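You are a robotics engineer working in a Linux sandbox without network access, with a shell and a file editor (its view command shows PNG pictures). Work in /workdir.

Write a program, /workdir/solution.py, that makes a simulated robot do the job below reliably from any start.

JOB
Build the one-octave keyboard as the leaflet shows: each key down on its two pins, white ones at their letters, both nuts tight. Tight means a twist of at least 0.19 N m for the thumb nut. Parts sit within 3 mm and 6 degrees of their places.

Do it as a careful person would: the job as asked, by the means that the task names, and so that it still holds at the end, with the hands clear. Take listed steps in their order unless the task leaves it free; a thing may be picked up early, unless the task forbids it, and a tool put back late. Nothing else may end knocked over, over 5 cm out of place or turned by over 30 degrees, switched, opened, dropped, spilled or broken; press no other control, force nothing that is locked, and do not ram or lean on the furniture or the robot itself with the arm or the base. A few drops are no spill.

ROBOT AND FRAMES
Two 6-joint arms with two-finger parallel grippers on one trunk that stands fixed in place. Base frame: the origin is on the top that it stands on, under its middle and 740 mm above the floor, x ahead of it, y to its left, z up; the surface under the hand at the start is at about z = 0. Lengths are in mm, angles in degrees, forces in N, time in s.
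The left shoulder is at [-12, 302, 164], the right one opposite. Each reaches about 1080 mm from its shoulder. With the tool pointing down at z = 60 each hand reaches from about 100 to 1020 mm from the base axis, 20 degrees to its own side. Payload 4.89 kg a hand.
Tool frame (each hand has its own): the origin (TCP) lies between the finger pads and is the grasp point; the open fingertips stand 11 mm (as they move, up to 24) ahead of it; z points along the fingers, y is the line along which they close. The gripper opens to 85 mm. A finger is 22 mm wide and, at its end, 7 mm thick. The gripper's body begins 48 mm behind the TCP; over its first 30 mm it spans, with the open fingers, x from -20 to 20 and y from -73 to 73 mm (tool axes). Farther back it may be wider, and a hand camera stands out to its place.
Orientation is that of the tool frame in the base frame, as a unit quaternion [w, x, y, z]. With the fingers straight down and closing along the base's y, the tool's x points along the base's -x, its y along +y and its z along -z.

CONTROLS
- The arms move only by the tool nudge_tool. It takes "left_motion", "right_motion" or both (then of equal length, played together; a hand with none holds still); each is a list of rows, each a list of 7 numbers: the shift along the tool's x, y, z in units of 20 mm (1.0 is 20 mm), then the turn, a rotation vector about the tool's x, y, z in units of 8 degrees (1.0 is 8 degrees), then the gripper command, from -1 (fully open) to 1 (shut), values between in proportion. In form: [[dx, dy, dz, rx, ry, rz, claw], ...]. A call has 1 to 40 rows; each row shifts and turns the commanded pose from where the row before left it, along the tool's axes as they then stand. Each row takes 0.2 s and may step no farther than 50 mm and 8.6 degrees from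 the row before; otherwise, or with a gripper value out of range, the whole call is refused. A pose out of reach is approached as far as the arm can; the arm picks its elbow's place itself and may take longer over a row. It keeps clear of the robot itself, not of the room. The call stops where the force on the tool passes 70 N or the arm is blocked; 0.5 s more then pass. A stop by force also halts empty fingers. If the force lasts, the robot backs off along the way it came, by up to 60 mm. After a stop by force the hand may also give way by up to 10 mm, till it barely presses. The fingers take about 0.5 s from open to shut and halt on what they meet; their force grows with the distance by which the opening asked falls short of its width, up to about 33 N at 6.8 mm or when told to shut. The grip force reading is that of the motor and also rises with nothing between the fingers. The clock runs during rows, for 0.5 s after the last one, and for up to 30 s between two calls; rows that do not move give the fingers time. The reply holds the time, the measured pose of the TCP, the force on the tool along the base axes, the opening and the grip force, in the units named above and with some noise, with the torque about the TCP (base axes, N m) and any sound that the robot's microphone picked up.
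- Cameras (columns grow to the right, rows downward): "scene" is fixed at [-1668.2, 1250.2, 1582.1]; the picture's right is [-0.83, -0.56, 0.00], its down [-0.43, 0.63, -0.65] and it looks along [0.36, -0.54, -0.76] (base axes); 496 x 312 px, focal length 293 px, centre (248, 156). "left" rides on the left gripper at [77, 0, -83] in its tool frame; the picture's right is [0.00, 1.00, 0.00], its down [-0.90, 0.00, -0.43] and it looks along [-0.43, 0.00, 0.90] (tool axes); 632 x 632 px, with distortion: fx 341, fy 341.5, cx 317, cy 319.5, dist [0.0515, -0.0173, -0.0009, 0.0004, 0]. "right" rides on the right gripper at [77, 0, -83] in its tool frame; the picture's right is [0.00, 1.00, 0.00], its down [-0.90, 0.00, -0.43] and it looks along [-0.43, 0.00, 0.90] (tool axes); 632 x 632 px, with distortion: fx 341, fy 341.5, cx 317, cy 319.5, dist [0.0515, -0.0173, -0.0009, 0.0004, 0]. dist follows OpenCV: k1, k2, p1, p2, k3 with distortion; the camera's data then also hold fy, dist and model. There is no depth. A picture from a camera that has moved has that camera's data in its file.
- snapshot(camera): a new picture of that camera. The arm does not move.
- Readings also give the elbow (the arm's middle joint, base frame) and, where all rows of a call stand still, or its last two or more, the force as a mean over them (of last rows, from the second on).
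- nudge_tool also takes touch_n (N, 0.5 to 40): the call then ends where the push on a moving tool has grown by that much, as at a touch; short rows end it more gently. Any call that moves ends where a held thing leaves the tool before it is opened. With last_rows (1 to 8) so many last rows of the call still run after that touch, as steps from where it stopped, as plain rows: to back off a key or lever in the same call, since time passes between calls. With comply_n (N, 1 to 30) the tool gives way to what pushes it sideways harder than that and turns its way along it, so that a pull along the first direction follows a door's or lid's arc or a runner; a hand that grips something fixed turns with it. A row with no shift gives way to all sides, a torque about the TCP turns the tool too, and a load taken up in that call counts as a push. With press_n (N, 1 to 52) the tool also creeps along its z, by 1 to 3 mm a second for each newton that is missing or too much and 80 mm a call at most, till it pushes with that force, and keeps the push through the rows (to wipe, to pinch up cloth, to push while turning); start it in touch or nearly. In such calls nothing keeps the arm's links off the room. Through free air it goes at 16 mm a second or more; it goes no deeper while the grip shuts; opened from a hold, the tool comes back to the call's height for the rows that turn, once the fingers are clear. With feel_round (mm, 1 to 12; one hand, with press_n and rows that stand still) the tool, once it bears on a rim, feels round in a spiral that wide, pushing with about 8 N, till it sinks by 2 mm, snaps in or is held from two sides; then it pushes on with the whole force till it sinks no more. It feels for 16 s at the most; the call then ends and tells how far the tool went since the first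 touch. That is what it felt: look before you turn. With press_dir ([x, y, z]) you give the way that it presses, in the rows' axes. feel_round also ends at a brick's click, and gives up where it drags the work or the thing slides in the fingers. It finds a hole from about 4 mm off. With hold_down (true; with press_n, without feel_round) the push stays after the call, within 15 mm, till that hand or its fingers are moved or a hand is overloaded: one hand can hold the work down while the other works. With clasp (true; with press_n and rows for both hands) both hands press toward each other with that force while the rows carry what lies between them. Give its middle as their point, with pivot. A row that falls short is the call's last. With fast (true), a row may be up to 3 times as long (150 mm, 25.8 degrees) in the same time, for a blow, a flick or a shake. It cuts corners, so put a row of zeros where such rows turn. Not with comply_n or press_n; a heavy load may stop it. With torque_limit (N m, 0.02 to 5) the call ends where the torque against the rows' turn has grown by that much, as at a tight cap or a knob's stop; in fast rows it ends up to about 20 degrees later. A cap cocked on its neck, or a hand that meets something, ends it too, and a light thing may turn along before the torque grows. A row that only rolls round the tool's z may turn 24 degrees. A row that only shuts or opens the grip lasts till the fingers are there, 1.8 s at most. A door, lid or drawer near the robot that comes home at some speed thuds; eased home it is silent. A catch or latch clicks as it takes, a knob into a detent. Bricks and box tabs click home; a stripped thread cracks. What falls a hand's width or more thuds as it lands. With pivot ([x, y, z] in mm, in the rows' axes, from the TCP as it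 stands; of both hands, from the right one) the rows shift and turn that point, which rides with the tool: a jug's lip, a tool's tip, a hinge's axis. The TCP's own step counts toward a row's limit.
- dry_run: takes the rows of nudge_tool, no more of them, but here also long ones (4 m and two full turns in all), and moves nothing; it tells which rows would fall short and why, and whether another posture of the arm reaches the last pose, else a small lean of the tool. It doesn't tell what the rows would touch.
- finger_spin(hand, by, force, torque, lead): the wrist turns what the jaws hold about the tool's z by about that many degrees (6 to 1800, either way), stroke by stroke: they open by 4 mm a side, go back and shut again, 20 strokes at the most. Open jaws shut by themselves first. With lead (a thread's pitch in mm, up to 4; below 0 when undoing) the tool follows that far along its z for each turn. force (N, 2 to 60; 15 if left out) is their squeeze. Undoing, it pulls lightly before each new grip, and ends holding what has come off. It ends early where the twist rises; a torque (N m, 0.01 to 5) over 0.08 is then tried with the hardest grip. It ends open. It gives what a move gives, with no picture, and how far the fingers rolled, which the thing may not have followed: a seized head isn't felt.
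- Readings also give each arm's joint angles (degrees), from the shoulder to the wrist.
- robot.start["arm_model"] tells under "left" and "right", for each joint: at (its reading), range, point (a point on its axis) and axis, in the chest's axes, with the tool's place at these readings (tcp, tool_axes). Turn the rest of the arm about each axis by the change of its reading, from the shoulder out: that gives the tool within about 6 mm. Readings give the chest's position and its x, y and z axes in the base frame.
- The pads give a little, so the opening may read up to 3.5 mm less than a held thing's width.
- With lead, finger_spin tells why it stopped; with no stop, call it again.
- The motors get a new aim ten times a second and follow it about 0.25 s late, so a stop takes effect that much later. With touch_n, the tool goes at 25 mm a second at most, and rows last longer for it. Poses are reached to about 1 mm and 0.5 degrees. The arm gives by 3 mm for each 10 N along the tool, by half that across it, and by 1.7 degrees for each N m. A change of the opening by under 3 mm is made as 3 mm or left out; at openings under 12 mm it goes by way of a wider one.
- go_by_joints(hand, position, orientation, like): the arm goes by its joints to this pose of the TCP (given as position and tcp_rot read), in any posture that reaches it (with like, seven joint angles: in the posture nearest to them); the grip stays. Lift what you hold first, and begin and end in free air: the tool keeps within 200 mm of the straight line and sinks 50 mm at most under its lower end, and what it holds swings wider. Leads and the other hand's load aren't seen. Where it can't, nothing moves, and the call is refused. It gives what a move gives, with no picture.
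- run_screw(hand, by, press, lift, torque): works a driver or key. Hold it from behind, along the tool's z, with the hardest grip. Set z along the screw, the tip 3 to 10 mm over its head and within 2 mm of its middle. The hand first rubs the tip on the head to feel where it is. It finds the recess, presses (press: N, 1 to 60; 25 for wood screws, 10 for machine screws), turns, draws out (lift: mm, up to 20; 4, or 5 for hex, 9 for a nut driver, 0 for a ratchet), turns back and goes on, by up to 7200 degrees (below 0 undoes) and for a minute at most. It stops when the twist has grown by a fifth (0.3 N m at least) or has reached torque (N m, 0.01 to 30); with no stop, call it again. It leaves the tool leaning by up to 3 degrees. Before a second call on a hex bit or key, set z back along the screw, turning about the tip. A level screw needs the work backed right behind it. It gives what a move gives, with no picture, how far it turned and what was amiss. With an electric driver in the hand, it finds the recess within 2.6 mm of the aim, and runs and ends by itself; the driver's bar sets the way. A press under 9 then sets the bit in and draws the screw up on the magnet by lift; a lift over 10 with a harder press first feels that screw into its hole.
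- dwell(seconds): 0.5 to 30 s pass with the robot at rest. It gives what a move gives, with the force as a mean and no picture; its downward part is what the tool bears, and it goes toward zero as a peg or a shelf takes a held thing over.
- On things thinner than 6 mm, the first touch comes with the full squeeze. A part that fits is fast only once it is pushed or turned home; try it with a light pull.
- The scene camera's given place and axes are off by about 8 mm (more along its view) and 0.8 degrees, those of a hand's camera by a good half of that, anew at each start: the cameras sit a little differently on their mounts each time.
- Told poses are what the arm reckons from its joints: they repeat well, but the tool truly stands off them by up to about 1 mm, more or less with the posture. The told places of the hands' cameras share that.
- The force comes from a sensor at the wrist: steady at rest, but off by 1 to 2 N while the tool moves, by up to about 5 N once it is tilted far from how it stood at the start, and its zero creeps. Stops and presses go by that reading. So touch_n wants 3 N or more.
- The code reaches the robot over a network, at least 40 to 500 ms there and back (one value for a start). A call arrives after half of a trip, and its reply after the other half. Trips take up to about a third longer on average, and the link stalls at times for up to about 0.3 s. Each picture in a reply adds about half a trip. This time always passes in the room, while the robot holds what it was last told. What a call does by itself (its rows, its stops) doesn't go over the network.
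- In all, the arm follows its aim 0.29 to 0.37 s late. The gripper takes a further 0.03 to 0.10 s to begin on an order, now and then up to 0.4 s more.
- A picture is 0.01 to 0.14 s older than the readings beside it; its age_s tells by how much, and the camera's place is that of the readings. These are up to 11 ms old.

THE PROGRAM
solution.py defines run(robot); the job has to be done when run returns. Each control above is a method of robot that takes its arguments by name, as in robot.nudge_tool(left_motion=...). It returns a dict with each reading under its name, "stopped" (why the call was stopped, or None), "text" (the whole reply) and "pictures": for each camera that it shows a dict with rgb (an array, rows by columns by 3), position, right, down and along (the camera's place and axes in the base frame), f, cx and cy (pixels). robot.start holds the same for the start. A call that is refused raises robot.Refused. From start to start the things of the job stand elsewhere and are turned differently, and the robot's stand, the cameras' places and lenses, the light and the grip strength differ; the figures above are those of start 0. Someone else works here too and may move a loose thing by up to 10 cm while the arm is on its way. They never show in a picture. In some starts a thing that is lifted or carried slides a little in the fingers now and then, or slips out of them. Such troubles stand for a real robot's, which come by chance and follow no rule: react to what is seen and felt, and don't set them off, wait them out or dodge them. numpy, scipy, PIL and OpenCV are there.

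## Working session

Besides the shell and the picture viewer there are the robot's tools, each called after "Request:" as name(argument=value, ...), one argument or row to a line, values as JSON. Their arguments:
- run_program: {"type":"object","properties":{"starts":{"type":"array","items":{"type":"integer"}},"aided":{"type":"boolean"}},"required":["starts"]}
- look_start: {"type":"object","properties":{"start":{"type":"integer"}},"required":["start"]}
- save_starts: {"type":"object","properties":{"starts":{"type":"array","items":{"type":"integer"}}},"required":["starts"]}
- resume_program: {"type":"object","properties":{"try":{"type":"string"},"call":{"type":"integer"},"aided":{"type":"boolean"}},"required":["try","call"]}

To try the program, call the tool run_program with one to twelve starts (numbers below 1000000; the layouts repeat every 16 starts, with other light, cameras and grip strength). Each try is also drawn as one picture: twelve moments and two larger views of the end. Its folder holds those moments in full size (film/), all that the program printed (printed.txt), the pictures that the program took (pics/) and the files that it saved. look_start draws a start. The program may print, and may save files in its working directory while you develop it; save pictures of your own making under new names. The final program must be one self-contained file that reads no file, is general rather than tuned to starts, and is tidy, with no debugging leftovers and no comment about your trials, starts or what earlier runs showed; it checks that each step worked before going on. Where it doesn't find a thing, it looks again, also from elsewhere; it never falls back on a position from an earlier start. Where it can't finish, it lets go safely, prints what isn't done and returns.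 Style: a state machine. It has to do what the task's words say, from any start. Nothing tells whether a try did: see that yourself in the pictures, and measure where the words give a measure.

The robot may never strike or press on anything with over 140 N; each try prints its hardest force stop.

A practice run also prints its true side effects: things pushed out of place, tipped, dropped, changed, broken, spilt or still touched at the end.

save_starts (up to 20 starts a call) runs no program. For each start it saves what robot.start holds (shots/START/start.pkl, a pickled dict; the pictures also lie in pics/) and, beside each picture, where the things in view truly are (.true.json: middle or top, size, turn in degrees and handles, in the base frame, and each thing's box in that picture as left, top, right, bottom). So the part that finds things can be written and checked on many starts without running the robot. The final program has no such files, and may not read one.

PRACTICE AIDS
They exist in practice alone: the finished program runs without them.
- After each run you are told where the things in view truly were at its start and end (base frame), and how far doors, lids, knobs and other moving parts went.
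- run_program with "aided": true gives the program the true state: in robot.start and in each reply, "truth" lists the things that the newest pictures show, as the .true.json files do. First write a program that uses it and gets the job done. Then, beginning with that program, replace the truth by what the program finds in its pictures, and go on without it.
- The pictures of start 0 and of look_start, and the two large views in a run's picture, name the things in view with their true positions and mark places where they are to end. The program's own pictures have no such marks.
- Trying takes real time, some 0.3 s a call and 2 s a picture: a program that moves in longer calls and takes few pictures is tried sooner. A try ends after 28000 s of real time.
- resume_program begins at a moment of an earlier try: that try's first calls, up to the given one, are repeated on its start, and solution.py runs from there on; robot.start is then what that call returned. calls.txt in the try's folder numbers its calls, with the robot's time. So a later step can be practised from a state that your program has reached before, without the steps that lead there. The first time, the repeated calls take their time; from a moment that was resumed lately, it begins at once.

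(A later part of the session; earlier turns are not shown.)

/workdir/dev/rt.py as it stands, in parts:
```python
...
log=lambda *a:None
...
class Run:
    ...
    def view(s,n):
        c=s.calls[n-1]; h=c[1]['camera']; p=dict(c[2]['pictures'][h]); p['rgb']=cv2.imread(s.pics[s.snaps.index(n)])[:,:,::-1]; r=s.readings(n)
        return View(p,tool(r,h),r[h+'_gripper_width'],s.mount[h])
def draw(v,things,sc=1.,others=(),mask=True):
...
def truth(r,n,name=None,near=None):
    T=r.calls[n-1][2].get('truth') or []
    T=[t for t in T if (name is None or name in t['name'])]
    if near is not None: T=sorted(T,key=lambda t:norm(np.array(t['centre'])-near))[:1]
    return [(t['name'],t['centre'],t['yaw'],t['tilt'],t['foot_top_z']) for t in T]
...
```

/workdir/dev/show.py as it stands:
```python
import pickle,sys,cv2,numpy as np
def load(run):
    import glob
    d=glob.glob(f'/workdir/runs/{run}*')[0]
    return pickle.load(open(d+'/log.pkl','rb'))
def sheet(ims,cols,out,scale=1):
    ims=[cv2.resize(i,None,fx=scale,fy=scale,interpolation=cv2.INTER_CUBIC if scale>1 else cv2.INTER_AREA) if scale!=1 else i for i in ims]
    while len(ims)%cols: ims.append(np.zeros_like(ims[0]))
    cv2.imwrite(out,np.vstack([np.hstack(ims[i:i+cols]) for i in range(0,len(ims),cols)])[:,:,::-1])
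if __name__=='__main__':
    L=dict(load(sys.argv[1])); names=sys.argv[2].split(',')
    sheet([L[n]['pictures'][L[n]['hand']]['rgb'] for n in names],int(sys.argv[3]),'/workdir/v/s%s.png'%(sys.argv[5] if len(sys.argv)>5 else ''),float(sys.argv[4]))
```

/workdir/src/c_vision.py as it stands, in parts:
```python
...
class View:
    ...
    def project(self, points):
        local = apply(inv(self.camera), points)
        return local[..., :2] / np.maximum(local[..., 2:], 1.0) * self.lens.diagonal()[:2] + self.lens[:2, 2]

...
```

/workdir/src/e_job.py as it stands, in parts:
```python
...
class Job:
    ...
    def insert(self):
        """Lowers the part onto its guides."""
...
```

```bash
cd /workdir; sed -n 1,360p src/e_job.py
```

```text
# ---------------------------------------------------------------- seats and grips

class Seat:
    """A place on the frame and the shape of the part that goes there. Its guides' tips are at height entry."""

    def __init__(self, name, kind, place, entry):
        self.name, self.kind, self.shape, self.pose, self.entry = name, kind, SHAPES[kind], place, entry
        self.filled = self.down = self.tight = False
        self.spots = np.array([(x, self.shape.middle[1] * (x < 0), 0) for x in PRESS_AT[kind]])
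        self.high_spot = None     # where to press on a part that is not down
        self.tries = self.slides = self.misses = self.presses = 0

    @property
    def done(self):
        return self.filled and self.down and (self.tight or self.kind != "nut")

    @property
    def wants_work(self):
        return not self.done and (self.presses < 4 or not self.filled)

    def heights(self, off):
        """How high the part stands at the spots where it may be pressed, if it is off its place by this pose."""
        return apply(off, self.spots)[:, 2]

    def takes(self, part, frame):
        """Whether a part is on this seat's guides."""
        off = inv(frame.pose @ self.pose) @ part.pose
        ends = apply(off, [(-60, 0, 0), (60, 0, 0)]) if self.kind != "nut" else np.zeros((1, 3))
        return (part.shape is self.shape and norm(off[:2, 3]) < 3 and off[2, 3] < 8 and off[2, 2] > 0.98
                and abs(ends[:, 1]).max() < 3.5 and (off[0, 0] > 0 or self.kind not in KEYS))


def leaflet_order():
    return ([Seat("the felt rail", "felt rail", pose(PEG_X, 0, BOARD_Z, 90), PEG_Z)]
            + [Seat(f"the key {note} sharp", "sharp", pose(0, y, KEY_Z), PIN_Z) for note, y in zip("CDFGA", SHARP_Y)]
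            + [Seat(f"the key {note}", note, pose(0, TAIL_Y[note], KEY_Z), PIN_Z) for note in NOTES]
            + [Seat("the stop rail", "stop rail", pose(STUD_X, 0, POST_Z, 90), STUD_Z)]
            + [Seat(f"the {name} nut", "nut", pose(STUD_X, side * STUD_Y, RAIL_Z), STUD_Z)
               for name, side in (("left", 1), ("right", -1))])


def grips(shape, for_seat):
    """Ways to hold a part, as tool poses in its frame, each with a cost."""
    heights, turns = {3: 0}, {0: 0, 180: 0}     # of the fingertips over the part's underside
    tilts = (0, 12, -12, 24, -24) if for_seat else (0, 12, -12, 24, -24, 36, -36)
    if shape.kind == "nut":
        spots, turns = {0: 0}, {turn: 0 for turn in range(-165, 181, 15)}
        heights, tilts = (heights, (0,)) if for_seat else ({3: 0, shape.height - 5: 30}, tilts)
    elif not for_seat:
        spots = {x: 0.2 * abs(x - 25 * (shape.kind in KEYS)) for x in range(-72, int(shape.high[0]) - 12, 12)}
        heights = {3: 0, shape.height - 8: 15, shape.height - 5: 50}
    elif shape.kind in KEYS:
        spots, turns = {62: 0, 78: 10, 40: 12, 22: 20, 95: 30}, {0: 0, 180: 30}
        heights = {7: 0} if shape.kind in NOTES else heights
    else:
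        spots = {12: 0, -12: 0, 40: 15, -40: 15, 70: 40, -70: 40}
    for x, height, turn, tilt in itertools.product(spots, heights, turns, tilts):
        if for_seat and shape.kind.endswith("rail") and (x > 0) != (turn == 180):     # the camera is to see a hole
            continue
        sink = abs(np.sin(np.radians(tilt))) * (height < 6)     # a low grip is by the pads' lower corners
        grip = pose(x, 0, height + 5 * sink, turn, tilt) @ pose(-6 * np.sign(tilt * sink), 0, fingertip(shape.width)) @ DOWN
        if finger_gap(grip, shape.opening, [Thing(shape, np.eye(4))]) > 2:
            yield spots[x] + heights[height] + turns[turn] + 3 * abs(tilt), grip


class Take:
    """A way to take a part up. The closing fingers roll the part about its length by this angle."""

    def __init__(self, arm, part, grip, roll):
        self.arm, self.part, self.grip = arm, part, grip
        self.opening = part.shape.opening + round(abs(roll) / 4)
        axis = pose(z=part.shape.height / 2)
        self.approach = axis @ pose(roll=roll) @ inv(axis) @ grip

    @property
    def tool(self):
        return self.part.pose @ self.approach

    @property
    def near(self):
        """Where the hand has a close look before it goes down."""
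        return self.tool @ pose(z=-36)


def finger_gap(tool, opening, things):
    points = apply(tool, hand_points(opening))
    return min([thing.gaps(points).min() for thing in things if norm(thing.middle - tool[:3, 3]) < 330] + [50])


def room_round(part, things):
    points = apply(part.pose, part.shape.hull)
    return min([thing.gaps(points).min() for thing in things if norm(thing.middle - part.middle) < 400] + [50])


def let_go_pose(kind, place, grip):
    """Where a part is when it is let go. A white key leans nose down, with the fingers over its neighbours."""
    if kind not in NOTES:
        return place
    place = place @ pose(pitch=-2.5)
    lowest = apply(place @ grip, hand_points(12))[:, 2].min()
    return raised(place, max(0.0, KEY_Z + 17.5 - lowest))


def cheapest(options, count=1):
    """Of options that begin with their cost, those that cost least and can be taken, without it."""
    return [option[1:] for option in sorted(options, key=lambda option: option[0])[:count] if option[0] < 1000]


# ---------------------------------------------------------------- the job

PATIENCE = 7000.0     # seconds
STEREO = ((0, -70), (0, 70), (85, 0))
# For each quarter turn of a nut: its middle's height when taken and when let go, and its place on the pads.
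QUARTER_TURNS = ((4.5, 15.5, 9, 1.5), (12.7, 11.5, 1, 3))
PECKS = ((0, 0), (0, 0), (1.1, 0), (-1.1, 0), (0, 1.1), (0, -1.1))     # offsets for a part that misses its guides


class Job:
    """The state machine. Each state is a method that returns the next one."""

    def __init__(self, robot):
        self.rig = Rig(robot, self.around)
        self.seats = leaflet_order()
        self.frame = None     # with the parts that are on it
        self.loose = []     # the parts whose places are known
        self.lost = []     # the parts that have to be found again, where they last were
        self.berths = []     # places on the table where a part may be laid
        self.snags = []     # places where a grasp has failed
        self.seat = self.arm = self.part = self.take = self.goal = None

    # -- what is known of the room

    def around(self, part=None):
        return [thing for thing in (self.frame, *self.loose) if thing not in (None, part)]

    def has(self, kind):
        return any(part.kind == kind for part in self.loose)

    def lacks(self, kind):
        return sum(part.kind == kind for part in self.loose) < sum(seat.kind == kind and not seat.filled for seat in self.seats)

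    def standing_up(self):
        return [seat for seat in self.seats if seat.filled and not seat.down and seat.wants_work and seat.kind != "nut"]

    def laid_out(self):
        """The frame and the long parts that lie upright on the table."""
        return [thing for thing in self.around() if thing.kind not in ("nut", "key") and not thing.astray]

    def lose(self, part):
        self.loose.remove(part)
        self.lost.append(part)

    def fill(self, seat, filled=True):
        seat.filled, seat.down, seat.tight = filled, False, False
        self.frame = Thing(assembly([seat for seat in self.seats if seat.filled]), self.frame.pose)

    def follow_frame(self, views, before=()):
        """Keeps the frame's pose up to date. Returns its pose as this camera sees it."""
        seen, others = Thing(SHAPES["frame"], self.frame.pose), [*before, *self.loose]
        quality, share = fit(views, seen, [self.frame, *others], NUDGED, (8, 5, 3, 2))
        log("frame", quality, share, to_step(inv(self.frame.pose) @ seen.pose)[[0, 1, 2, 5]])
        if quality < 0.5:
            seen, shifts = Thing(self.frame.shape, self.frame.pose), range(-105, 106, 3)
            if find_near(views, seen, others, shifts, shifts, range(-12, 13, 2)) < max(0.55, quality + 0.15):
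                return self.frame.pose
            log("FRAME MOVED", to_step(inv(self.frame.pose) @ seen.pose))
        self.frame.pose = pose(*seen.pose[:2, 3], 0, yaw_of(seen.pose))
        return seen.pose

    def scan(self, x, y):
        """Brings the list of loose parts up to date with one picture."""
        view, = self.rig.look_around(x, y, 320)
        fixed = [self.frame] + [part for part in self.loose if part.astray]
        self.loose = merged(view, [part for part in self.loose if not part.astray], fixed) + fixed[1:]
        self.rig.make_room(self.laid_out())
        log("scan", x, y, view.tool[:2, 3], [*map(int, self.rig.wall.values())], " ".join("%s(%d,%d)" % (p.kind, *p.middle[:2]) for p in self.loose))

    def seek(self, kind, x, y):
        """Looks from three sides for a part, however it may lie near this place. Returns whether it is found."""
        views = self.rig.look_around(x, y, 230, STEREO)
        log("seek", kind, x, y); save_seek(self, kind, views)
        if np.hypot(*(self.frame.middle[:2] - (x, y))) < 200:
            self.follow_frame(views)
        for other in list(self.loose):
            if support(views, other, self.around(other))[1] > 0.6:
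                if fit(views, other, self.around(other), reaches=(5, 3, 2))[0] < 0.5:
                    log("gone", other.kind, other.middle)
                    self.lose(other)
        found = False
        for view in views:
            for part in find_parts(view, self.around()):
                if self.lacks(part.kind) and lies_flat(views, part, self.around()):
                    log("flat", part.kind, part.middle)
                    self.loose.append(part)
                    found |= part.kind == kind
        self.rig.make_room(self.laid_out())
        seats = [seat for seat in self.seats if seat.kind == kind and not seat.filled]
        part = None if found else find_stray(views, kind, self.around(), [self.frame.pose @ seat.pose for seat in seats])
        log("found", part and (part.shape.roll, part.middle, to_step(part.pose)[3:]))
        seat = part and next((seat for seat in seats if seat.takes(part, self.frame)), None)
        if seat:
            self.fill(seat)
        elif part:
            self.loose.append(part)
        return found or part is not None

    def calibrate(self, arm):
        """Finds the true mount of an arm's camera from four views of the frame."""
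        centre = apply(self.frame.pose, (-15, 0, 0))
        out = centre[:2] - arm.base[:2]
        x, y = arm.base[:2] + out * min(1.0, 800 / norm(out))
        views = []
        for dx, dy, z, yaw in ((-20, 0, 160, 0), (-10, -20, 160, 70), (75, 0, 130, 0), (-10, 20, 160, -70)):
            tools = [pose(x + dx, y + dy, z, yaw * share) @ DOWN for share in (1, 0.7, 0.4)]
            arm.opening = 60
            self.rig.travel(arm, min(tools, key=lambda tool: self.rig.strain(arm, tool)))
            views.append(arm.look())
        quality, _ = fit(views, self.frame, reaches=(22, 15, 10, 6, 4, 2.5, 2), calibrate=True)
        log("calibrated", arm.name, quality, to_step(arm.mount), self.frame.pose[:3, 3], yaw_of(self.frame.pose))
        if quality < 0.75:
            arm.mount[:] = np.eye(4)
            raise Trouble("the frame is not where it was seen")

    # -- planning

    def takes(self, part, for_seat):
        """Ways to take a part up, each with its cost. Near a wall the hand may lean aside."""
        others, level = self.around(part), -np.degrees(np.arctan2(part.pose[2, 1], part.pose[2, 2]))
        leans = {0: 0} if part.kind == "nut" else {0: 0, 10: 30, -10: 30, 20: 80, -20: 80}
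        for (cost, grip), arm in itertools.product(grips(part.shape, for_seat), self.rig.arms):
            for lean, extra in leans.items():
                take = Take(arm, part, grip, np.clip(level + lean, -20, 20))
                tool = take.tool
                gap = min(finger_gap(tool, take.opening, others), 4 * apply(tool, hand_points(take.opening))[:, 2].min() - 4)
                if gap > 0.5:
                    load = Thing(part.shape, inv(grip))
                    extra += 8 * max(0, 5 - gap) + max(self.rig.strain(arm, tool), self.rig.strain(arm, take.near))
                    extra += min(60, self.rig.strain(arm, arm.lifted(tool, load), load))
                    snags = sum(apart(tool, snag) < 15 for snag in self.snags)
                    yield cost + extra + 100 * snags + 0.1 * norm(part.middle - arm.base), take
                    if extra < 40 or abs(tool[1, 3]) < self.rig.wall[np.sign(tool[1, 3]) or 1] - 150:
                        break

    def ways_to_seat(self, part):
        """Ways to take a part up and onto the seat: cost, take and the part's goal on the frame."""
        for cost, take in self.takes(part, True):
            arm, grip = take.arm, take.grip
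            turns = ([turn - yaw_of(grip) for turn in (0, 60, -60)] if part.kind == "nut"
                     else [0] if part.kind in KEYS else [0, 180])
            for goal in (self.seat.pose @ pose(yaw=turn) for turn in turns if cost < 1000):
                end = let_go_pose(part.kind, self.frame.pose @ goal, grip) @ grip
                if finger_gap(end, part.shape.opening, [Thing(SHAPES["frame"], self.frame.pose)]) > 2:
                    turning = abs(wrap(yaw_of(end) - yaw_of(take.tool))) + abs(yaw_of(end))
                    yield cost + self.rig.strain(arm, end) + 0.1 * norm(end[:3, 3] - arm.base) + 0.05 * turning, take, goal

    def feasible(self, take, goal):
        arm, shape, grip = take.arm, take.part.shape, take.grip
        load, arm.opening = Thing(shape, inv(grip)), take.opening
        end = self.rig.parking(arm) if goal is None else let_go_pose(shape.kind, self.frame.pose @ goal, grip) @ grip
        self.rig.park(self.rig.other(arm))
        try:
            self.rig.way(arm, end, load, lead=self.rig.way(arm, take.near) + [take.tool, None])
        except Trouble:
            return False
        return True

    def free_places(self, shape):
        """Places on the table with room for a part: cost and pose."""
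        for berth, yaw in itertools.product(self.berths, (0, 180)):
            place = berth @ pose(yaw=yaw) @ pose(-shape.middle[0])
            room = room_round(Thing(shape, place), self.around())
            if room > 6:
                yield (3 * max(0, 35 - room) + 20 * max(0, 13 - room) + 0.1 * abs(yaw_of(place)) + 0.1 * abs(berth[1, 3])
                       + 0.2 * abs(berth[0, 3] - self.frame.middle[0])), place

    def meetings(self, giver, shape):
        """Ways for the other hand to take a part over so that it then lies as shape does: cost, tool poses, grip."""
        taker, load = self.rig.other(giver), giver.load
        grip, change = inv(load.pose), load.shape.turn @ inv(shape.turn)
        holds = [(cost, hold) for cost, hold in grips(shape, False)
                 if hold[2, 2] < -0.999 and hold[2, 3] < 4 + fingertip(shape.width) and abs(hold[0, 3] - grip[0, 3]) > 47]
        holds = [hold for hold, in cheapest(holds, 2)]
        for (place,), yaw in itertools.product(cheapest(self.free_places(shape), 24)[::4], range(0, 360, 20)):
            middle = apply(place, shape.middle)
            part = pose(*middle[:2], CARRY_Z + 25, yaw, 0, wrap(shape.roll - load.shape.roll) / 2) @ pose(*-load.shape.middle)
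            for hold in holds if giver.side * part[1, 2] > 0.5 else ():
                giving, taking = part @ grip, part @ change @ hold
                yield (self.rig.strain(giver, giving, load) + self.rig.strain(taker, taking) + 0.1 * abs(middle[1])
                       + 50 * abs(part[0, 2]) + 0.05 * (abs(yaw_of(giving)) + abs(yaw_of(taking))), giving, taking, hold)

    # -- states

    def survey(self):
        """Finds the frame, calibrates the cameras on it and finds the parts beside it."""
        right, left = self.rig.arms
        best = 0.0
        for x, y in ((330, -280), (330, -100), (330, -460), (330, 100), (230, -200), (450, -200)):
            frame, quality = find_frame(*self.rig.look_around(x, y, 320, arms=None if y > 0 else [right]))
            log("frame", quality, frame and frame.pose[:3, 3])
            if quality > best:
                self.frame, best = frame, quality
            if best > 0.75:
                break
        if best < 0.55:
            raise Trouble("the frame was not found")
        y = self.frame.pose[1, 3]
        self.rig.make_room([self.frame])
        for arm, offsets in ((right, (-180, -360)), (left, (200, 380))):
            self.calibrate(arm)
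            for dy in offsets:
                self.scan(310, y + dy)
        ys = [thing.middle[1] for thing in self.laid_out()]
        self.berths = [pose(*thing.middle[:2], 0, yaw_of(thing.pose)) for thing in self.laid_out()]
        self.berths += [pose(self.frame.middle[0] + dx, y) for dx in (0, -30) for y in np.arange(min(ys), max(ys), 12.0)]
        return self.choose

    def choose(self):
        """Decides what comes next."""
        if not self.berths:
            return self.survey
        seat = self.seat = next((seat for seat in self.seats if seat.wants_work), None)
        if seat is None:
            return None
        log("=====", seat.name, self.rig.readings["time"]); save_state(self)
        seat.tries += 1
        if seat.tries > 30 or self.rig.readings["time"] > PATIENCE:
            return None
        if self.lost:
            return self.locate
        if seat.filled:
            return self.tighten if seat.kind == "nut" and not seat.tight else self.inspect
        return self.plan if self.has(seat.kind) else self.search

    def locate(self):
        """Finds a part that has fallen or has been moved."""
        part = self.lost[0]
        for dx, dy in ((0, 0), (0, -140), (0, 140), (-130, 0), (110, 0))[:dev_seeks()]:
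            if not self.lacks(part.kind) or self.seek(part.kind, part.middle[0] + dx, part.middle[1] + dy):
                break
        self.lost.remove(part)
        return self.choose

    def search(self):
        """Looks all over the table for a part that has not been seen."""
        kind, y = self.seat.kind, self.frame.pose[1, 3]
        spots = [(x, y + dy) for x in (330, 200) for dy in (0, -200, 200, -400, 400)] + [(450, y + 300), (450, y - 300)]
        if kind in KEYS:
            first = [apply(part.pose, (-70, 0, 0))[:2] for part in self.loose if part.kind == "key"]
        else:
            first = [(200, -150), (200, 100), (130, -250), (130, 200)]
        for spot in first + spots:
            self.scan(*spot)
            if self.has(kind):
                return self.choose
        self.loose = [part for part in self.loose if part.kind != "key"]
        if not any(self.seek(kind, *spot) for spot in first + spots):
            self.seat.tries += 15
        return self.choose
```

```bash
cd /workdir; sed -n 360,690p src/e_job.py; cat /tmp/ed.py; cat dev/rt.py; cat dev/x_inject.py; cat dev/mkres.py; cat dev/brief.py; ls dev
```

```text
    def plan(self):
        """Chooses a hand and a grip. A part that lies astray is first laid upright on the table."""
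        strays = sorted((part for part in self.loose if part.astray), key=lambda part: -part.middle[2])
        parts = strays[:1] or [part for part in self.loose if part.kind == self.seat.kind]
        direct = (way for part in parts if not part.astray for way in self.ways_to_seat(part))
        detours = ((cost, take, None) for part in parts for cost, take in self.takes(part, False))
        for ways in (direct, detours):
            for take, goal in cheapest(ways, 16):
                if self.feasible(take, goal):
                    self.arm, self.part, self.take, self.goal = take.arm, take.part, take, goal
                    log("plan", self.arm.name, self.part.kind, self.part.middle, to_step(take.grip @ DOWN), goal is None, to_step(take.approach @ inv(take.grip))[3])
                    return self.pick
        self.part = parts[0]
        return self.drag

    def drag(self):
        """Draws a part, with the shut fingers on its top, away from what keeps them off its sides."""
        part, options = self.part, []
        others, shape = self.around(part), part.shape
        room = room_round(part, others)
        for x, angle in itertools.product([0] if part.kind == "nut" else range(-60, 101, 20), range(0, 360, 45)):
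            way = pose(yaw=angle)[:3, 0]
            if min(room_round(Thing(shape, part.pose @ pose(*way * far)), others) for far in (8, 25)) < min(room, 3) - 1.5:
                continue
            top = max(box[5] for box in shape.boxes if box[0] - 11 < x < box[1] + 11)
            for turn in (0, 180):
                tool = part.pose @ pose(x, 3 * way[1], top + 2 + fingertip(0), turn) @ DOWN
                gain = finger_gap(part.pose @ pose(*way * 25) @ pose(x, 0, 3 + fingertip(shape.width)) @ DOWN, shape.opening, others)
                options += [(self.rig.strain(arm, tool) - 10 * min(gain, 12) + 0.2 * abs(x) + 0.1 * norm(part.middle - arm.base)
                             + 100 * sum(apart(tool, snag) < 15 for snag in self.snags), arm, tool, part.pose[:3, :3] @ way)
                            for arm in self.rig.arms if finger_gap(tool, 0, others) > 1]
        self.lose(part)
        for arm, tool, way in cheapest(options, 16):
            if self.rig.reaches(arm, tool @ pose(z=-12)):
                log("drag", arm.name, tool[:3, 3], way)
                self.snags.append(tool)
                self.press_at(arm, tool, [(way @ tool[:3, :3])[:2] * 4] * 7, 6)
                break
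        return self.choose

    def press_at(self, arm, tool, shifts, force):
        arm.opening = 0
        self.rig.travel(arm, tool @ pose(z=-12))
        arm.move(tool @ pose(z=2), step=4, touch_n=4)
        arm.rub(shifts, force)
        arm.back_off(25)

    def pick(self):
        """Looks at the part from close by, takes it and lifts it."""
        arm, part, take = self.arm, self.part, self.take
        self.snags.append(take.tool)     # till the part is up
        self.rig.travel(arm, take.near)
        shape, before, view = part.shape, part.pose, arm.look()
        self.lose(part)
        quality = find_closely(view, part, self.around())
        log("pre-grasp", quality, to_step(inv(before) @ part.pose)[[0, 1, 5]])
        if quality < (0.45 if part.astray else 0.65) or apart(part.pose, before) > 15:
            raise Trouble("the part is not where it was seen")
        if part.shape is not shape:
            self.loose.append(self.lost.pop())
            return self.choose
        tool = take.tool
        try:
            if not arm.move(tool @ pose(z=-24), tool, step=6, touch_n=6):
                raise Trouble("the fingers met something")
            arm.grasp(part.shape, take.grip)
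            if part.pose[2, 3] > 5 and not arm.move(raised(arm.aim, 30), step=5, touch_n=15):
                raise Trouble("the part is stuck")
        except Trouble:
            if arm.load:
                arm.let_go()
            arm.back_off(30)
            raise
        self.lost.remove(part)
        arm.move(*halting(self.rig.ascent(arm, arm.aim, arm.load)))
        self.snags.pop()
        quality = arm.see_load(arm.look(), self.around())
        log("lifted", quality, to_step(take.grip @ arm.load.pose))
        if self.goal is not None:
            return self.carry
        if shape.roll:
            return self.turn_over if part.kind == "nut" else self.hand_over
        return self.put_down

    def hand_over(self):
        """Passes a part that has rolled over to the other hand, which takes it a quarter turn nearer to upright."""
        giver, taker = self.arm, self.rig.other(self.arm)
        roll = giver.load.shape.roll
        shapes = [rolled(giver.load.kind, new) for new in dev_rolls((90, 270) if roll == 180 else (0,))]
        taker.opening = round(shapes[0].width + 24)
        for giving, taking, hold, shape in cheapest(((*way, shape) for shape in shapes for way in self.meetings(giver, shape)), 10):
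            with suppress(Trouble):
                giver_path = self.rig.way(giver, giving, giver.load)
                taker_path = self.rig.way(taker, taking @ pose(z=-90), idle=giving)
                break
        else:
            raise Trouble("the hands cannot meet")
        log("meeting", giving[:3, 3], yaw_of(giving), yaw_of(taking), hold[0, 3])
        giver.move(*giver_path)
        taker.move(*taker_path, taking @ pose(z=-35))
        try:
            dev_look(taker)
            if not taker.move(taking, step=6, touch_n=8):
                raise Trouble("the fingers met something")
            taker.grasp(shape, hold)
            log("forces", self.rig.readings["left_force"], self.rig.readings["right_force"])
            giver.let_go()
            self.arm = taker
        finally:
            self.rig.other(self.arm).back_off(100)
        return self.put_down

    def turn_over(self):
        """Lays down a nut that is on its back and gives it two quarter turns, by way of its rim."""
        arm, shape, grip = self.arm, self.arm.load.shape, inv(self.arm.load.pose)

        def tool(place, height, tilt, aside=0, deep=0):
            return raised(place, height) @ pose(pitch=tilt) @ pose(-aside, 0, fingertip(shape.width) - deep) @ DOWN

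        options = ((cost + max(self.rig.strain(arm, hold) + 22 * (50 - finger_gap(hold, shape.opening, self.around()))
                               for hold in (tool(place, 10, tilt) for tilt in (50, 0, -40))), place)
                   for cost, free in self.free_places(shape) for place in (free, free @ pose(yaw=90)))
        for place, in cheapest(options, 12):
            down = place @ pose(yaw=-yaw_of(grip)) @ grip
            if self.rig.reaches(arm, raised(down, 30), tool(place, 35, 50), tool(place, 35, -40)):
                break
        else:
            raise Trouble("there is no room to turn the nut over")
        log("turn over", place[:3, 3], yaw_of(place))
        self.lay(down)
        self.lost.append(Thing(SHAPES["nut"], place))
        for taken, laid, *hold in QUARTER_TURNS:
            arm.move(raised(arm.aim, 25), tool(place, 35, 50, *hold), None, tool(place, taken + 12, 50, *hold), step=12)
            arm.move(tool(place, taken, 50, *hold), step=4, touch_n=5)
            dev_look(arm)
            arm.grasp(shape, inv(place) @ arm.aim)
            arm.move(*(tool(place, 35, tilt, *hold) for tilt in range(50, -41, -15)), tool(place, laid + 10, -40, *hold))
            arm.move(tool(place, laid, -40, *hold), step=3, touch_n=4)
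            arm.let_go()
            dev_look(arm)
        arm.move(raised(arm.aim, 30))
        return self.choose

    def lay(self, tool):
        self.rig.travel(self.arm, raised(tool, 30))
        self.arm.move(raised(tool, 16), tool, step=4, touch_n=5)
        self.arm.let_go()

    def put_down(self):
        """Lays the held part on the table: back where it was, or else where there is room."""
        arm = self.arm
        shape, grip = arm.load.shape, inv(arm.load.pose)
        places = [*self.free_places(shape), *([] if self.goal is None else [(-50, self.part.pose)])]
        options = ((cost + self.rig.strain(arm, place @ grip, arm.load) + 0.1 * norm(place[:3, 3] - arm.base), place)
                   for cost, place in places)
        for place, in cheapest(options, 8):
            tool = raised(place, -shape.low[2]) @ grip
            if self.rig.reaches(arm, raised(tool, 30)):
                self.lay(tool)
                (self.lost if shape.roll else self.loose).append(Thing(shape, place))
                log("put down", shape.kind, shape.roll, apply(place, shape.middle), arm.tool[2, 3] - tool[2, 3])
                arm.back_off(30)
                return self.choose
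        raise Trouble("there is no room to put the part down")

    def carry(self):
        """Brings the part over its seat, and sees how it sits in the fingers and where the frame is."""
        arm, seat, grip = self.arm, self.seat, self.take.grip
        end = let_go_pose(seat.kind, self.frame.pose @ self.goal, grip)
        self.rig.travel(arm, arm.lifted(end @ grip, arm.load))
        dev_drop(self)
        view, frame = arm.look(), self.frame.pose
        quality = arm.see_load(view, [self.frame])
        slide = to_step(grip @ arm.load.pose)
        log("in hand", quality, slide, arm.width)
        if seat.kind != "nut" and (quality < 0.6 - 0.05 * seat.slides or max(abs(slide[[2, 4]])) > 5 + 2 * seat.slides):
            seat.slides += 1
            raise Trouble("the part has slid in the fingers")
        self.follow_frame([view], [arm.carried])
        return self.insert if apart(self.frame.pose, frame) < 6 else self.carry

    def insert(self):
        """Lowers the part onto its guides."""
        arm, seat = self.arm, self.seat
        grip = inv(arm.load.pose)
        end = let_go_pose(seat.kind, self.frame.pose @ self.goal, grip) @ pose(*PECKS[seat.misses % len(PECKS)])
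        if seat.kind in NOTES:     # its nose goes in a little to the right, clear of the key before it
            shy = end @ pose(yaw=0.5 + dev_bias(seat))
            arm.settle(raised(shy, 29) @ grip)
            if arm.move(raised(shy, 18) @ grip, step=4, touch_n=8):
                arm.move(raised(end, 16) @ grip, end @ grip, step=4, touch_n=8)
        else:
            arm.settle(raised(end, seat.entry + 5 - end[2, 3]) @ grip)
            arm.move(end @ grip, step=4, touch_n=8)
        if seat.kind == "nut":
            return self.find_thread
        quality = arm.see_load(arm.look(), [self.frame])
        heights = seat.heights(inv(end) @ arm.carried.pose)
        log("down", to_step(inv(end) @ arm.carried.pose), heights, quality, self.rig.readings[arm.name + "_force"], self.rig.readings[arm.name + "_ft_torque"])
        if quality < 0.45 or heights.max() > 9:
            return self.withdraw
        self.fill(seat)
        arm.let_go()
        arm.back_off(25)
        return self.inspect

    def withdraw(self):
        """Lifts a part that has missed its guides, to try again or to take it anew."""
        self.seat.misses += 1
        self.arm.move(raised(self.arm.aim, 30), step=8)
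        return self.carry if self.seat.misses % 3 else self.put_down

    def find_thread(self):
        """Feels for the stud's end if the nut has not sunk onto it."""
        arm = self.arm
        started = (self.frame.pose @ self.goal @ self.take.grip)[2, 3] + 8
        log("nut height", arm.tool[2, 3] - started + 8)
        if arm.tool[2, 3] > started and "it sank" not in arm.rub([(0, 0)] * 2, 8, feel_round=4) and arm.tool[2, 3] > started:
            return self.withdraw
        self.fill(self.seat)
        arm.load = None
        return self.spin

    def inspect(self):
        """Looks at the keyboard from both sides and sees which parts are down on their seats."""
        views = self.rig.look_around(*apply(self.frame.pose, (15, 0, 0))[:2], 200, ((0, 80), (0, -80)))
        frame = self.follow_frame(views)
        filled = [seat for seat in self.seats if seat.filled]
        for seat in filled:
            place = frame @ seat.pose
            part, rest = Thing(seat.shape, place), Thing(assembly([s for s in filled if s is not seat]), frame)
            quality, share = fit(views, part, [rest], SEATED, (7, 4, 2.5))
            heights = seat.heights(inv(place) @ part.pose)
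            if not seat.down or heights.max() > 1.5 or quality < 0.6: log("check", seat.name, quality, share, to_step(inv(place) @ part.pose), heights)
            if share < 0.25 and seat.down:
                continue
            if quality < 0.4 or not seat.takes(part, self.frame):
                self.fill(seat, False)
                self.lost.append(part)
                continue
            seat.down = heights.max() < 2.8
            seat.tight &= seat.down
            seat.high_spot = seat.spots[heights.argmax()] + (0, 0, heights.max())
        return self.press if not self.lost and self.standing_up() else self.choose

    def press(self):
        """Presses a part down where it stands up, with a small rub that lets it find its guides."""
        seat = min(self.standing_up(), key=lambda seat: seat.high_spot[0])
        seat.presses += 1
        x, y, height = seat.high_spot
        top = max(box[5] for box in seat.shape.boxes if box[0] < x < box[1])
        tools = [self.frame.pose @ seat.pose @ pose(x, y, height + top + fingertip(0), turn) @ DOWN for turn in (0, 180)]
        for arm, tool in cheapest((self.rig.strain(arm, tool) + 0.1 * apart(arm.tool, tool) + 0.1 * abs(yaw_of(tool)), arm, tool)
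                                  for arm in self.rig.arms for tool in tools):
            log("press", seat.name, seat.high_spot)
            self.press_at(arm, tool, [(0, -2.5), (0, 0), (0, 2.5), (0, 2), (0, 0), (2, -2), (-4, 0), (2, 0), (0, 0)], 4)
        return self.inspect

    def tighten(self):
        """Puts the open fingers round a nut that is on its stud."""
        seat = self.seat
        nut = Thing(seat.shape, self.frame.pose @ seat.pose)
        fit(self.rig.look_around(*nut.middle[:2], 200, STEREO[:2]), nut, freedom=SEATED, reaches=(7, 4, 2.5))
        for take, in cheapest(self.takes(nut, True)):
            self.arm, self.arm.opening = take.arm, take.opening
            self.rig.travel(self.arm, raised(take.tool, 20))
            if self.arm.move(take.tool, step=4, touch_n=6):
                return self.spin
        raise Trouble("the fingers cannot get round the nut")

    def spin(self):
        """Runs the nut down till the twist has risen."""
        arm, seat = self.arm, self.seat
        seat.presses += 1
        for by in (1800, 900, 450, 450, 450):
            stopped = self.rig.call("finger_spin", hand=arm.name, by=by, force=15, torque=0.28, lead=1.0)["stopped"]
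            log({k: v for k, v in self.rig.readings.items() if k in ("stopped", "time", "fingers rolled", "strokes")}, arm.tool[:3, 3], arm.width)
            arm.opening, arm.aim = max(arm.width, seat.shape.opening), arm.tool
            if stopped:
                break
            arm.move(arm.lifted(arm.aim, height=RAIL_Z + 6.5))     # the fingertips are not to rub on the rail
        seat.tight = "rose to the torque" in (stopped or "")
        arm.back_off(30)
        return self.inspect

    def recover(self):
        """Takes stock after a step that did not work."""
        for arm in self.rig.arms:
            if arm.load and not arm.holds():
                log("DROPPED at", arm.tool[:3, 3], arm.width)
                self.lost.append(arm.carried)
                arm.let_go()
        return self.put_down if self.arm and self.arm.load else self.choose

    def let_down(self):
        """Lowers the held part onto what is below it and lets go."""
        arm = self.arm
        try:
            arm.move(raised(arm.aim, -arm.points(arm.aim, arm.load)[:, 2].min()), step=5, touch_n=5)
        finally:
            self.lost.append(arm.carried)
            arm.let_go()
        arm.back_off(30)
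        return self.choose

    def run(self):
        state, troubles = self.survey, 0     # troubles since a step last worked
        state = resumed(self) or state
        while state and troubles < 8:
            try:
                last, state = state, state()
                troubles *= last in (self.recover, self.choose)
            except (Trouble, self.rig.robot.Refused) as trouble:
                log("TROUBLE", trouble)
                troubles += 1
                state = self.let_down if troubles > 2 and self.arm and self.arm.load else self.recover
        for arm in self.rig.arms:
            try:
                self.rig.park(arm)
            except Trouble as trouble:
                print("The hand is not parked:", trouble)
        left = [seat.name for seat in self.seats if not seat.done]
        print("Not done: " + ", ".join(left) if left else "The keyboard is built.")


def run(robot):
    Job(robot).run()
import re
def sub(f,a,b,n=1):
    s=open(f).read(); assert s.count(a)==n,(f,a,s.count(a)); open(f,'w').write(s.replace(a,b))
J='/workdir/src/e_job.py'; A='/workdir/src/d_arm.py'; V='/workdir/src/c_vision.py'; B='/workdir/src/b_shapes.py'
import sys,pickle,glob,time,re,os
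sys.path.insert(0,'/workdir/dev')
from show import sheet
exec(''.join(open(f).read() for f in sorted(glob.glob('/workdir/src/[a-e]_*.py'))))
np.set_printoptions(suppress=True,linewidth=200,precision=2)
log=lambda *a:None
def tool(rep,h):
    T=pose(*rep[h+'_position']); q=rep[h+'_tcp_rot']; T[:3,:3]=Rotation.from_quat([*q[1:],q[0]]).as_matrix(); return T
class Run:
    def __init__(s,name):
        s.d=f'/workdir/runs/{name}'; s.start,s.calls=pickle.load(open(s.d+'/calls.pkl','rb')); s.mount={'left':np.eye(4),'right':np.eye(4)}; s.frame={}
        s.log=open(s.d+'/log.txt').read()
        for h,m,f,y in re.findall(r'calibrated (\w+) \S+ \[(.*?)\] \[(.*?)\] (\S+)',s.log): s.mount[h]=from_step(np.array(m.split(),float)); s.frame[h]=pose(*map(float,f.split()),float(y))
        s.pics=sorted((f for f in glob.glob(s.d+'/pics/*.png') if not os.path.basename(f).startswith('000')),key=lambda f:int(os.path.basename(f).split('_')[0]))
        s.snaps=[i+1 for i,c in enumerate(s.calls) if c[0]=='snapshot']
    def readings(s,n):
        return next((c[2] for c in s.calls[:n][::-1] if 'time' in c[2] and 'left_position' in c[2]),s.start)
    def view(s,n):
        c=s.calls[n-1]; h=c[1]['camera']; p=dict(c[2]['pictures'][h]); p['rgb']=cv2.imread(s.pics[s.snaps.index(n)])[:,:,::-1]; r=s.readings(n)
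        return View(p,tool(r,h),r[h+'_gripper_width'],s.mount[h])
def draw(v,things,sc=1.,others=(),mask=True):
    im=v.rgb.astype(np.uint8).copy()
    if mask: im[v.free<.5]=im[v.free<.5]*.8+(0,0,40)
    im=cv2.resize(im,None,fx=sc,fy=sc,interpolation=cv2.INTER_CUBIC)
    for t in things:
        m=Match(v,t,[o for o in others if o is not t],2.5)
        if len(m.points):
            for u,ok in zip((v.project(apply(t.pose,m.points))+.5)*sc-.5,m.found&(abs(m.offset)<1.3)): cv2.circle(im,tuple(int(x*16) for x in u),16,(0,255,255) if ok else (255,0,255),-1,cv2.LINE_AA,4)
    return im
def truth(r,n,name=None,near=None):
    T=r.calls[n-1][2].get('truth') or []
    T=[t for t in T if (name is None or name in t['name'])]
    if near is not None: T=sorted(T,key=lambda t:norm(np.array(t['centre'])-near))[:1]
    return [(t['name'],t['centre'],t['yaw'],t['tilt'],t['foot_top_z']) for t in T]
if __name__=='__main__':
    r=Run(sys.argv[1]); ns=[int(a) for a in sys.argv[2].split(',')]
    sheet([draw(r.view(n),[],mask=False) for n in ns],min(3,len(ns)),'/workdir/v/s1.png',float(sys.argv[3]) if len(sys.argv)>3 else 1)


# ---- drops and flipped nuts on purpose
import os as _os
_K = int(_os.getcwd().split("start")[-1]); _rng = np.random.default_rng(_K); _done = set()
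_FLIP, _DROP = _K % 1000 in FLIP_STARTS, _K % 1000 in DROP_STARTS
def dev_look(arm): arm.look()
_carry = Job.carry
def carry(self):
    global QUARTER_TURNS
    arm, first = self.arm, self.seat not in _done
    _done.add(self.seat)
    if first and _FLIP and self.seat.name == "the left nut":
        log("INJECT flip"); real, QUARTER_TURNS = QUARTER_TURNS, ((9, 15.5, 5, 1.5), (12.7, 11.5, 1, 3))
        try: return self.turn_over()
        finally: QUARTER_TURNS = real
    if not (first and _DROP and _rng.random() < 0.22): return _carry(self)
    f = _rng.choice([0, 0.15, 0.4, 0.7, 1.0], p=[.25, .25, .2, .15, .15])
    end = arm.lifted(self.frame.pose @ self.goal @ self.take.grip, arm.load)
    path = [p for p in self.rig.way(arm, end, arm.load) if p is not None]
    at = path[int(f * (len(path) - 1))] @ pose(roll=_rng.uniform(-30, 30) * (f < 1 or _rng.random() < .5))
    self.rig.travel(arm, arm.lifted(at, arm.load))
    log("INJECT", self.seat.name, f); part = arm.carried; arm.load = None; arm.set_opening(part.shape.width + 25); self.lost.append(part)
    return self.choose
Job.carry = carry
"""mkres.py RUN CALL [extra.py]: builds solution.py so that it goes on from the state saved at that call."""
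import sys,pickle,os
run,n=sys.argv[1],int(sys.argv[2]); d='/workdir/runs/'+run
S=pickle.load(open(d+'/states.pkl','rb')); print(sorted(S)); s=S[n]
start,calls=pickle.load(open(d+'/calls.pkl','rb'))
r=next(c[2] for c in calls[:n][::-1] if 'left_position' in c[2])
s['readings']={k:v for k,v in r.items() if k not in('pictures','truth','text')}
extra=''.join(open(f).read() for f in sys.argv[3:])
open('/tmp/x_res.py','w').write(extra+'\n_RESUME = '+repr(s).replace('np.float64','float').replace('np.int64','int')+'\n')
os.system('sh /workdir/dev/build.sh /tmp/x_res.py')
import sys,glob,re
for d in sorted(glob.glob(f'/workdir/runs/{sys.argv[1]}*')):
    if len(sys.argv)>2 and d.split('start')[-1] not in sys.argv[2].split(','): continue
    print('##',d.split('/')[-1]); seat=''; out=[]
    for l in open(d+'/log.txt'):
        w=l.split()
        if len(w)<2: continue
        if w[1]=='=====': seat=' '.join(w[3:-1]); continue
        t=re.sub(r'\s+',' ',re.sub(r'(\d)\.\d*',r'\1',' '.join(w[1:]))).replace('array','')
        if w[1] in('TROUBLE','DROPPED','INJECT','flat','gone','drag','meeting','turn','press','FRAME','put','Traceback','rub') or (w[1]=='found' and w[2]!='None') or 'passed its limit' in l or 'blocked' in l:
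            if w[1]=='TROUBLE' and 'lost its load' in l: continue
            out.append((seat,w[0]+' '+t[:62]))
        elif w[1]=='found': out.append((seat,'-'))
        elif w[1]=='down' and float(re.search(r'\] \[(.*?)\]',l)[1].split()[-1])>9: out.append((seat,w[0]+' MISS'))
    last=None
    for s,t in out:
        print(('\n  ['+s+'] ' if s!=last else '; ')+t,end=''); last=s
    print()
ba1.pkl
ba1.py
base.py
brief.py
build.sh
cal0.pk
cal1.pk
cal2.pk
cal3.pk
cal5.pk
cal6.pk
cal7.pk
cal8.pkl
cal9.pk
ds.py
e1.py
e2.py
e3.py
e4.py
e5.py
geo.py
hook.py
layouts.pkl
m1.py
m2.py
m3.py
m4.py
m5.py
mklay.py
mkres.py
mock.py
o.txt
o1.txt
o2.txt
rt.py
show.py
t1.py
t10.py
t11.py
t12.py
t13.py
t14.py
t15.py
t16.py
t17.py
t18.py
t19.py
t2.py
t20.py
t21.py
t22.py
t23.py
t24.py
t25.py
t26.py
t27.py
t28.py
t29.py
t3.py
t30.py
t31.py
t4.py
t5.py
t6.py
t7.py
t8.py
t9.py
vt.py
x1.py
x_data.py
x_dry.py
x_inject.py
x_look.py
x_nokeys.py
```

```bash
cd /workdir; cp -r src src_v7; python3 dev/brief.py 021 305,311,318 | cut -c1-1500; python3 - <<'E'
import sys; sys.path.insert(0,'dev')
from rt import *
r=Run('021_start318')
import re
for l in r.log.splitlines():
    if 500<int(l.split()[0]) if l.split() and l.split()[0].isdigit() else False: print(l[:170])
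for i,c in enumerate(r.calls):
    if 534<i<560 and c[0]=='nudge_tool': 
        h=[k for k in c[1] if 'motion' in k][0].split('_')[0]; print(i+1,h,c[2][h+'_position'],c[2][h+'_force'],c[1].get('touch_n'),c[2]['stopped'])
E
```

```text
## 021_start305

  [key G sharp] 163 INJECT the key G sharp 0; 176 flat sharp [ 381 -133 14]; -
  [key C] 245 INJECT the key C 0; 258 found (90, ([ 321, -319, 55]), ([-4, 12, 1])); 270 meeting [279 -19 148] -179 -0 60; 284 put down C 0 [298 -0 9 ] 0
  [key F] 381 DROPPED at [ 388 -438 135] 0; 394 flat F [ 328 -442 9 ]; -; 406 INJECT the key F 0; 419 found (90, ([ 324, -382 , 53]), ([-37, 3, 6])); 428 TROUBLE the fingers did not close on the part; 440 found (0, ([ 323, -384, 58]), ([22, 11, 3 ])); 455 put down F 0 [298 -13 9 ] -1
  [key G] 498 put down G 0 [298 -9 9 ] 0
  [key B] 566 INJECT the key B 0; 579 flat B [ 322 -491 9 ]; -
  [left nut] 644 INJECT the left nut 0; -; -; -; 693 found (0, ([ 38, -157, 6 ]), ([ 0, 0, -0]))
  [right nut] 728 TROUBLE the part is not where it was seen; 740 found (0, ([ 340 , -193, 74]), ([1, 0 , 0 ])); 753 stopped: stopped in row 17 (right hand): the force on the tool; 756 stopped: stopped in row 10 (right hand): the force on the tool; 759 stopped: stopped in row 10 (right hand): the force on the tool; -; -; -; -; -; 910 gone felt rail [ 257 -103 7 ]; -; -; -; 948 found (0, ([302, -2, 97]), ([ 7, -0, -0])); 958 Traceback (most recent call last):
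## 021_start311

  [felt rail] 62 INJECT the felt rail 0; 75 found (270, ([ 396, -154, 22]), ([ 6, -24, 157])); 87 meeting [345 -22 149] -0 -0 -48; 101 put down felt rail 0 [346 6 7 ] 0
  [key D sharp] 166 INJECT the key D sharp 0; 179 found (0, ([ 375, -311, 61]), ([-30 , 2, 35])); 194 put down sharp 0 [346 6 14] 1
  [key F sharp] 233 INJECT the key F sharp 0; 246 flat sharp [351 -13 14]; -
  [key D] 361 INJECT the key D 0; 374 flat D [ 323 -716 9 ]; -; 383 TROUBLE the fingers did not close on the part; 395 flat D [ 323 -712 9 ]; -; 404 TROUBLE the fingers did not close on the part; 416 flat D [ 323 -707 9 ]; -; 417 drag right [ 269 -709 44] [-1 -0 -0 ]; 421 rub None [ 242 -711 42 ]; 434 flat D [ 307 -710 9 ]; -; 443 TROUBLE the fingers did not close on the part; 455 flat D [ 307 -707 9 ]; -; 462 TROUBLE the fingers met something; 474 flat D [ 307 -707 9 ]; -; 481 TROUBLE the fingers met something; 493 flat D [ 307 -706 9 ]; -; 500 TROUBLE the fingers met something; 512 flat D [ 307 -707 9 ]; -; 519 TROUBLE the fingers met something; 531 flat D [ 307 -707 9 ]; -; 538 TROUBLE the fingers met something; 550 flat D [ 307 -707 9 ]; -; 557 TROUBLE the fingers met something; 569 flat D [ 307 -706 9 ]; -; 576 TROUBLE the fingers met something; 588 flat D [ 307 -706 9 ]; -; 595 TROUBLE the fingers met something; 607 flat D [ 307 -707 9 ]; -; 608 drag right [ 253 -710 44] [-1 -0 -0 ]; 612 rub None [ 226 -712 41]; 625 flat D [ 293 -708 9 ]; -; 634 TROUBLE the fingers did not close on the part; 646 found (90, ([ 294, -716, 9]), ([-0, 1 , 5]))
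## 021_start318

  [key F] 301 TROUBLE the fingers met something; 313 flat F [ 322 -195 9 ]; -
  [key G] 368 press the key F [95 0 7]; 372 rub None [447 -45 69]
  [right nut] 521 DROPPED at [303 118 134] 0; 534 found (0, ([380, 50, 73]), ([-0, -0, -0 ])); 547 stopped: stopped in row 10 (left hand): the force on the tool ; 550 stopped: stopped in row 10 (left hand): the force on the tool ; 553 stopped: stopped in row 10 (left hand): the force on the tool ; 568 found (0, ([338, 120, 82]), ([ 1, -0, -0])); 578 TROUBLE the part is stuck; 590 found (0, ([336, 123, 83]), ([ 1, -0 , -0])); 598 Traceback (most recent call last):
501 scan 200 -150 [ 200.3 -149.9] [595, 596] 
507 scan 200 100 [200.  100.1] [595, 596] nut(89,185)
507 ===== the right nut 715.2
511 plan left nut [ 89.82 185.36   6.5 ] [  0.    -9.29  28.94  28.19  28.19 -86.76] True -0.0
514 pre-grasp 1.0 [-1.38  0.39 -0.  ]
516 width 25.5
518 lifted 0.63 [ 0.4  -0.58 -0.    0.   -0.    0.  ]
521 stopped: stopped in row 11 (left hand): the held thing left the tool; the commanded pose is now the measured one
521 TROUBLE the left arm was stopped or has lost its load
521 DROPPED at [303.6 118.5 134.6] 0.0
522 ===== the right nut 740.7
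534 seek nut 303.97 127.27
534 frame 0.9 0.51 [-1.54  0.12  0.13  0.05]
534 found (0, array([380.87,  50.91,  73.81]), array([-0.45, -0.63, -0.  ]))
534 ===== the right nut 749.5
536 plan left nut [380.87  50.91  73.81] [  0.     0.    27.07  -0.    -0.   -90.  ] True 0.45
539 pre-grasp 0.98 [0.29 0.4  0.11]
541 width 25.5
544 lifted 0.33 [-0. -0.  0.  0.  0.  0.]
547 stopped: stopped in row 10 (left hand): the force on the tool passed its limit at 70 N (the readings are from after the stop); the commanded pose is now the measured 
547 TROUBLE the left arm was stopped or has lost its load
550 stopped: stopped in row 10 (left hand): the force on the tool passed its limit at 97 N (the readings are from after the stop); the commanded pose is now the measured 
550 TROUBLE the left arm was stopped or has lost its load
553 stopped: stopped in row 10 (left hand): the force on the tool passed its limit at 94 N (the readings are from after the stop); the commanded pose is now the measured 
553 TROUBLE the left arm was stopped or has lost its load
554 stopped: stopped in row 1 (left hand): the force on the tool changed by as much as was asked; the commanded pose now lies on the row's line, as far along as the tool 
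556 ===== the right nut 779.9
568 seek nut 337.49 118.34
568 frame 0.23 0.49 [ 0.01 -0.05 -0.18  0.21]
568 found (0, array([338.05, 120.65,  82.72]), array([ 1.67, -0.83, -0.05]))
568 ===== the right nut 787.8
570 plan left nut [338.05 120.65  82.72] [   0.      0.     27.07   -0.     -0.   -165.  ] True -1.67
573 pre-grasp 0.98 [ 0.02 -0.03  3.45]
575 width 25.9
576 stopped: stopped in row 4 (left hand): the force on the tool changed by as much as was asked; the commanded pose now lies on the row's line, as far along as the tool 
578 TROUBLE the part is stuck
578 ===== the right nut 815.6
590 seek nut 338.07 120.63
590 frame 0.21 0.5 [0.19 0.82 0.51 0.21]
590 found (0, array([336.76, 123.48,  83.08]), array([ 1.37, -0.9 , -0.22]))
590 ===== the right nut 825.4
592 plan left nut [336.76 123.48  83.08] [   0.      0.     27.07   -0.     -0.   -165.  ] True -1.37
595 pre-grasp 0.95 [0.36 0.06 4.26]
597 width 25.9
598 Traceback (most recent call last):
598 cpu 115.89
538 left [380.9, 51.4, 130.1] [-1.0, 1.6, -0.3] None None
540 left [380.9, 51.2, 94.1] [-1.3, 0.9, -0.5] 6 None
541 left [380.5, 51.5, 95.1] [-4.7, 2.0, 0.3] None None
542 left [380.1, 50.2, 123.5] [-1.3, -1.9, -12.2] 15 None
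543 left [380.5, 50.9, 132.3] [-1.8, -2.1, -12.5] None None
547 left [337.4, 119.4, 98.9] [-2.7, 0.4, -8.6] None stopped in row 10 (left hand): the force on the tool passed its limit at 70 N (the readings are from after the stop); the commanded pose is now the measured one
550 left [339.2, 119.6, 98.8] [0.3, 2.1, -8.2] None stopped in row 10 (left hand): the force on the tool passed its limit at 97 N (the readings are from after the stop); the commanded pose is now the measured one
553 left [337.1, 118.8, 98.1] [2.0, 0.6, -3.4] None stopped in row 10 (left hand): the force on the tool passed its limit at 94 N (the readings are from after the stop); the commanded pose is now the measured one
554 left [337.2, 118.4, 100.4] [-1.1, -1.7, -10.8] 5 stopped in row 1 (left hand): the force on the tool changed by as much as was asked; the commanded pose now lies on the row's line, as far along as the tool got
555 left [337.6, 119.4, 99.8] [-2.2, 1.1, -0.9] None None
556 left [336.3, 118.9, 129.8] [-2.1, 1.2, -0.7] None None
```

```bash
cd /workdir; python3 - <<'E'
import sys; sys.path.insert(0,'dev')
from rt import *
r=Run('021_start305')
print([n for n in r.snaps if 640<n<700])
ims=[]
for n in [n for n in r.snaps if 645<n<658]:
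    v=r.view(n); print(n,truth(r,n,'nut'))
    c=v.project(np.array([[273,-30,13.]]))[0].astype(int); im=draw(v,[],mask=False); ims.append(im)
    ims.append(cv2.resize(im[max(0,c[1]-40):c[1]+40,max(0,c[0]-40):c[0]+40],(632,632),interpolation=cv2.INTER_CUBIC))
sheet(ims[0::2]+ims[1::2],3,'v/s1.png',0.8)
E
```

```text
[641, 651, 654, 657, 663, 666, 669, 675, 678, 681, 687, 690, 693, 698]
651 [('thumb nut', [273.0, -30.0, 13.0], -105.0, 90, [-5.0, 31.0])]
654 [('thumb nut', [273.0, -30.0, 13.0], -105.0, 90, [-5.0, 31.0])]
657 [('thumb nut', [273.0, -30.0, 13.0], -105.0, 90, [-5.0, 31.0])]
```

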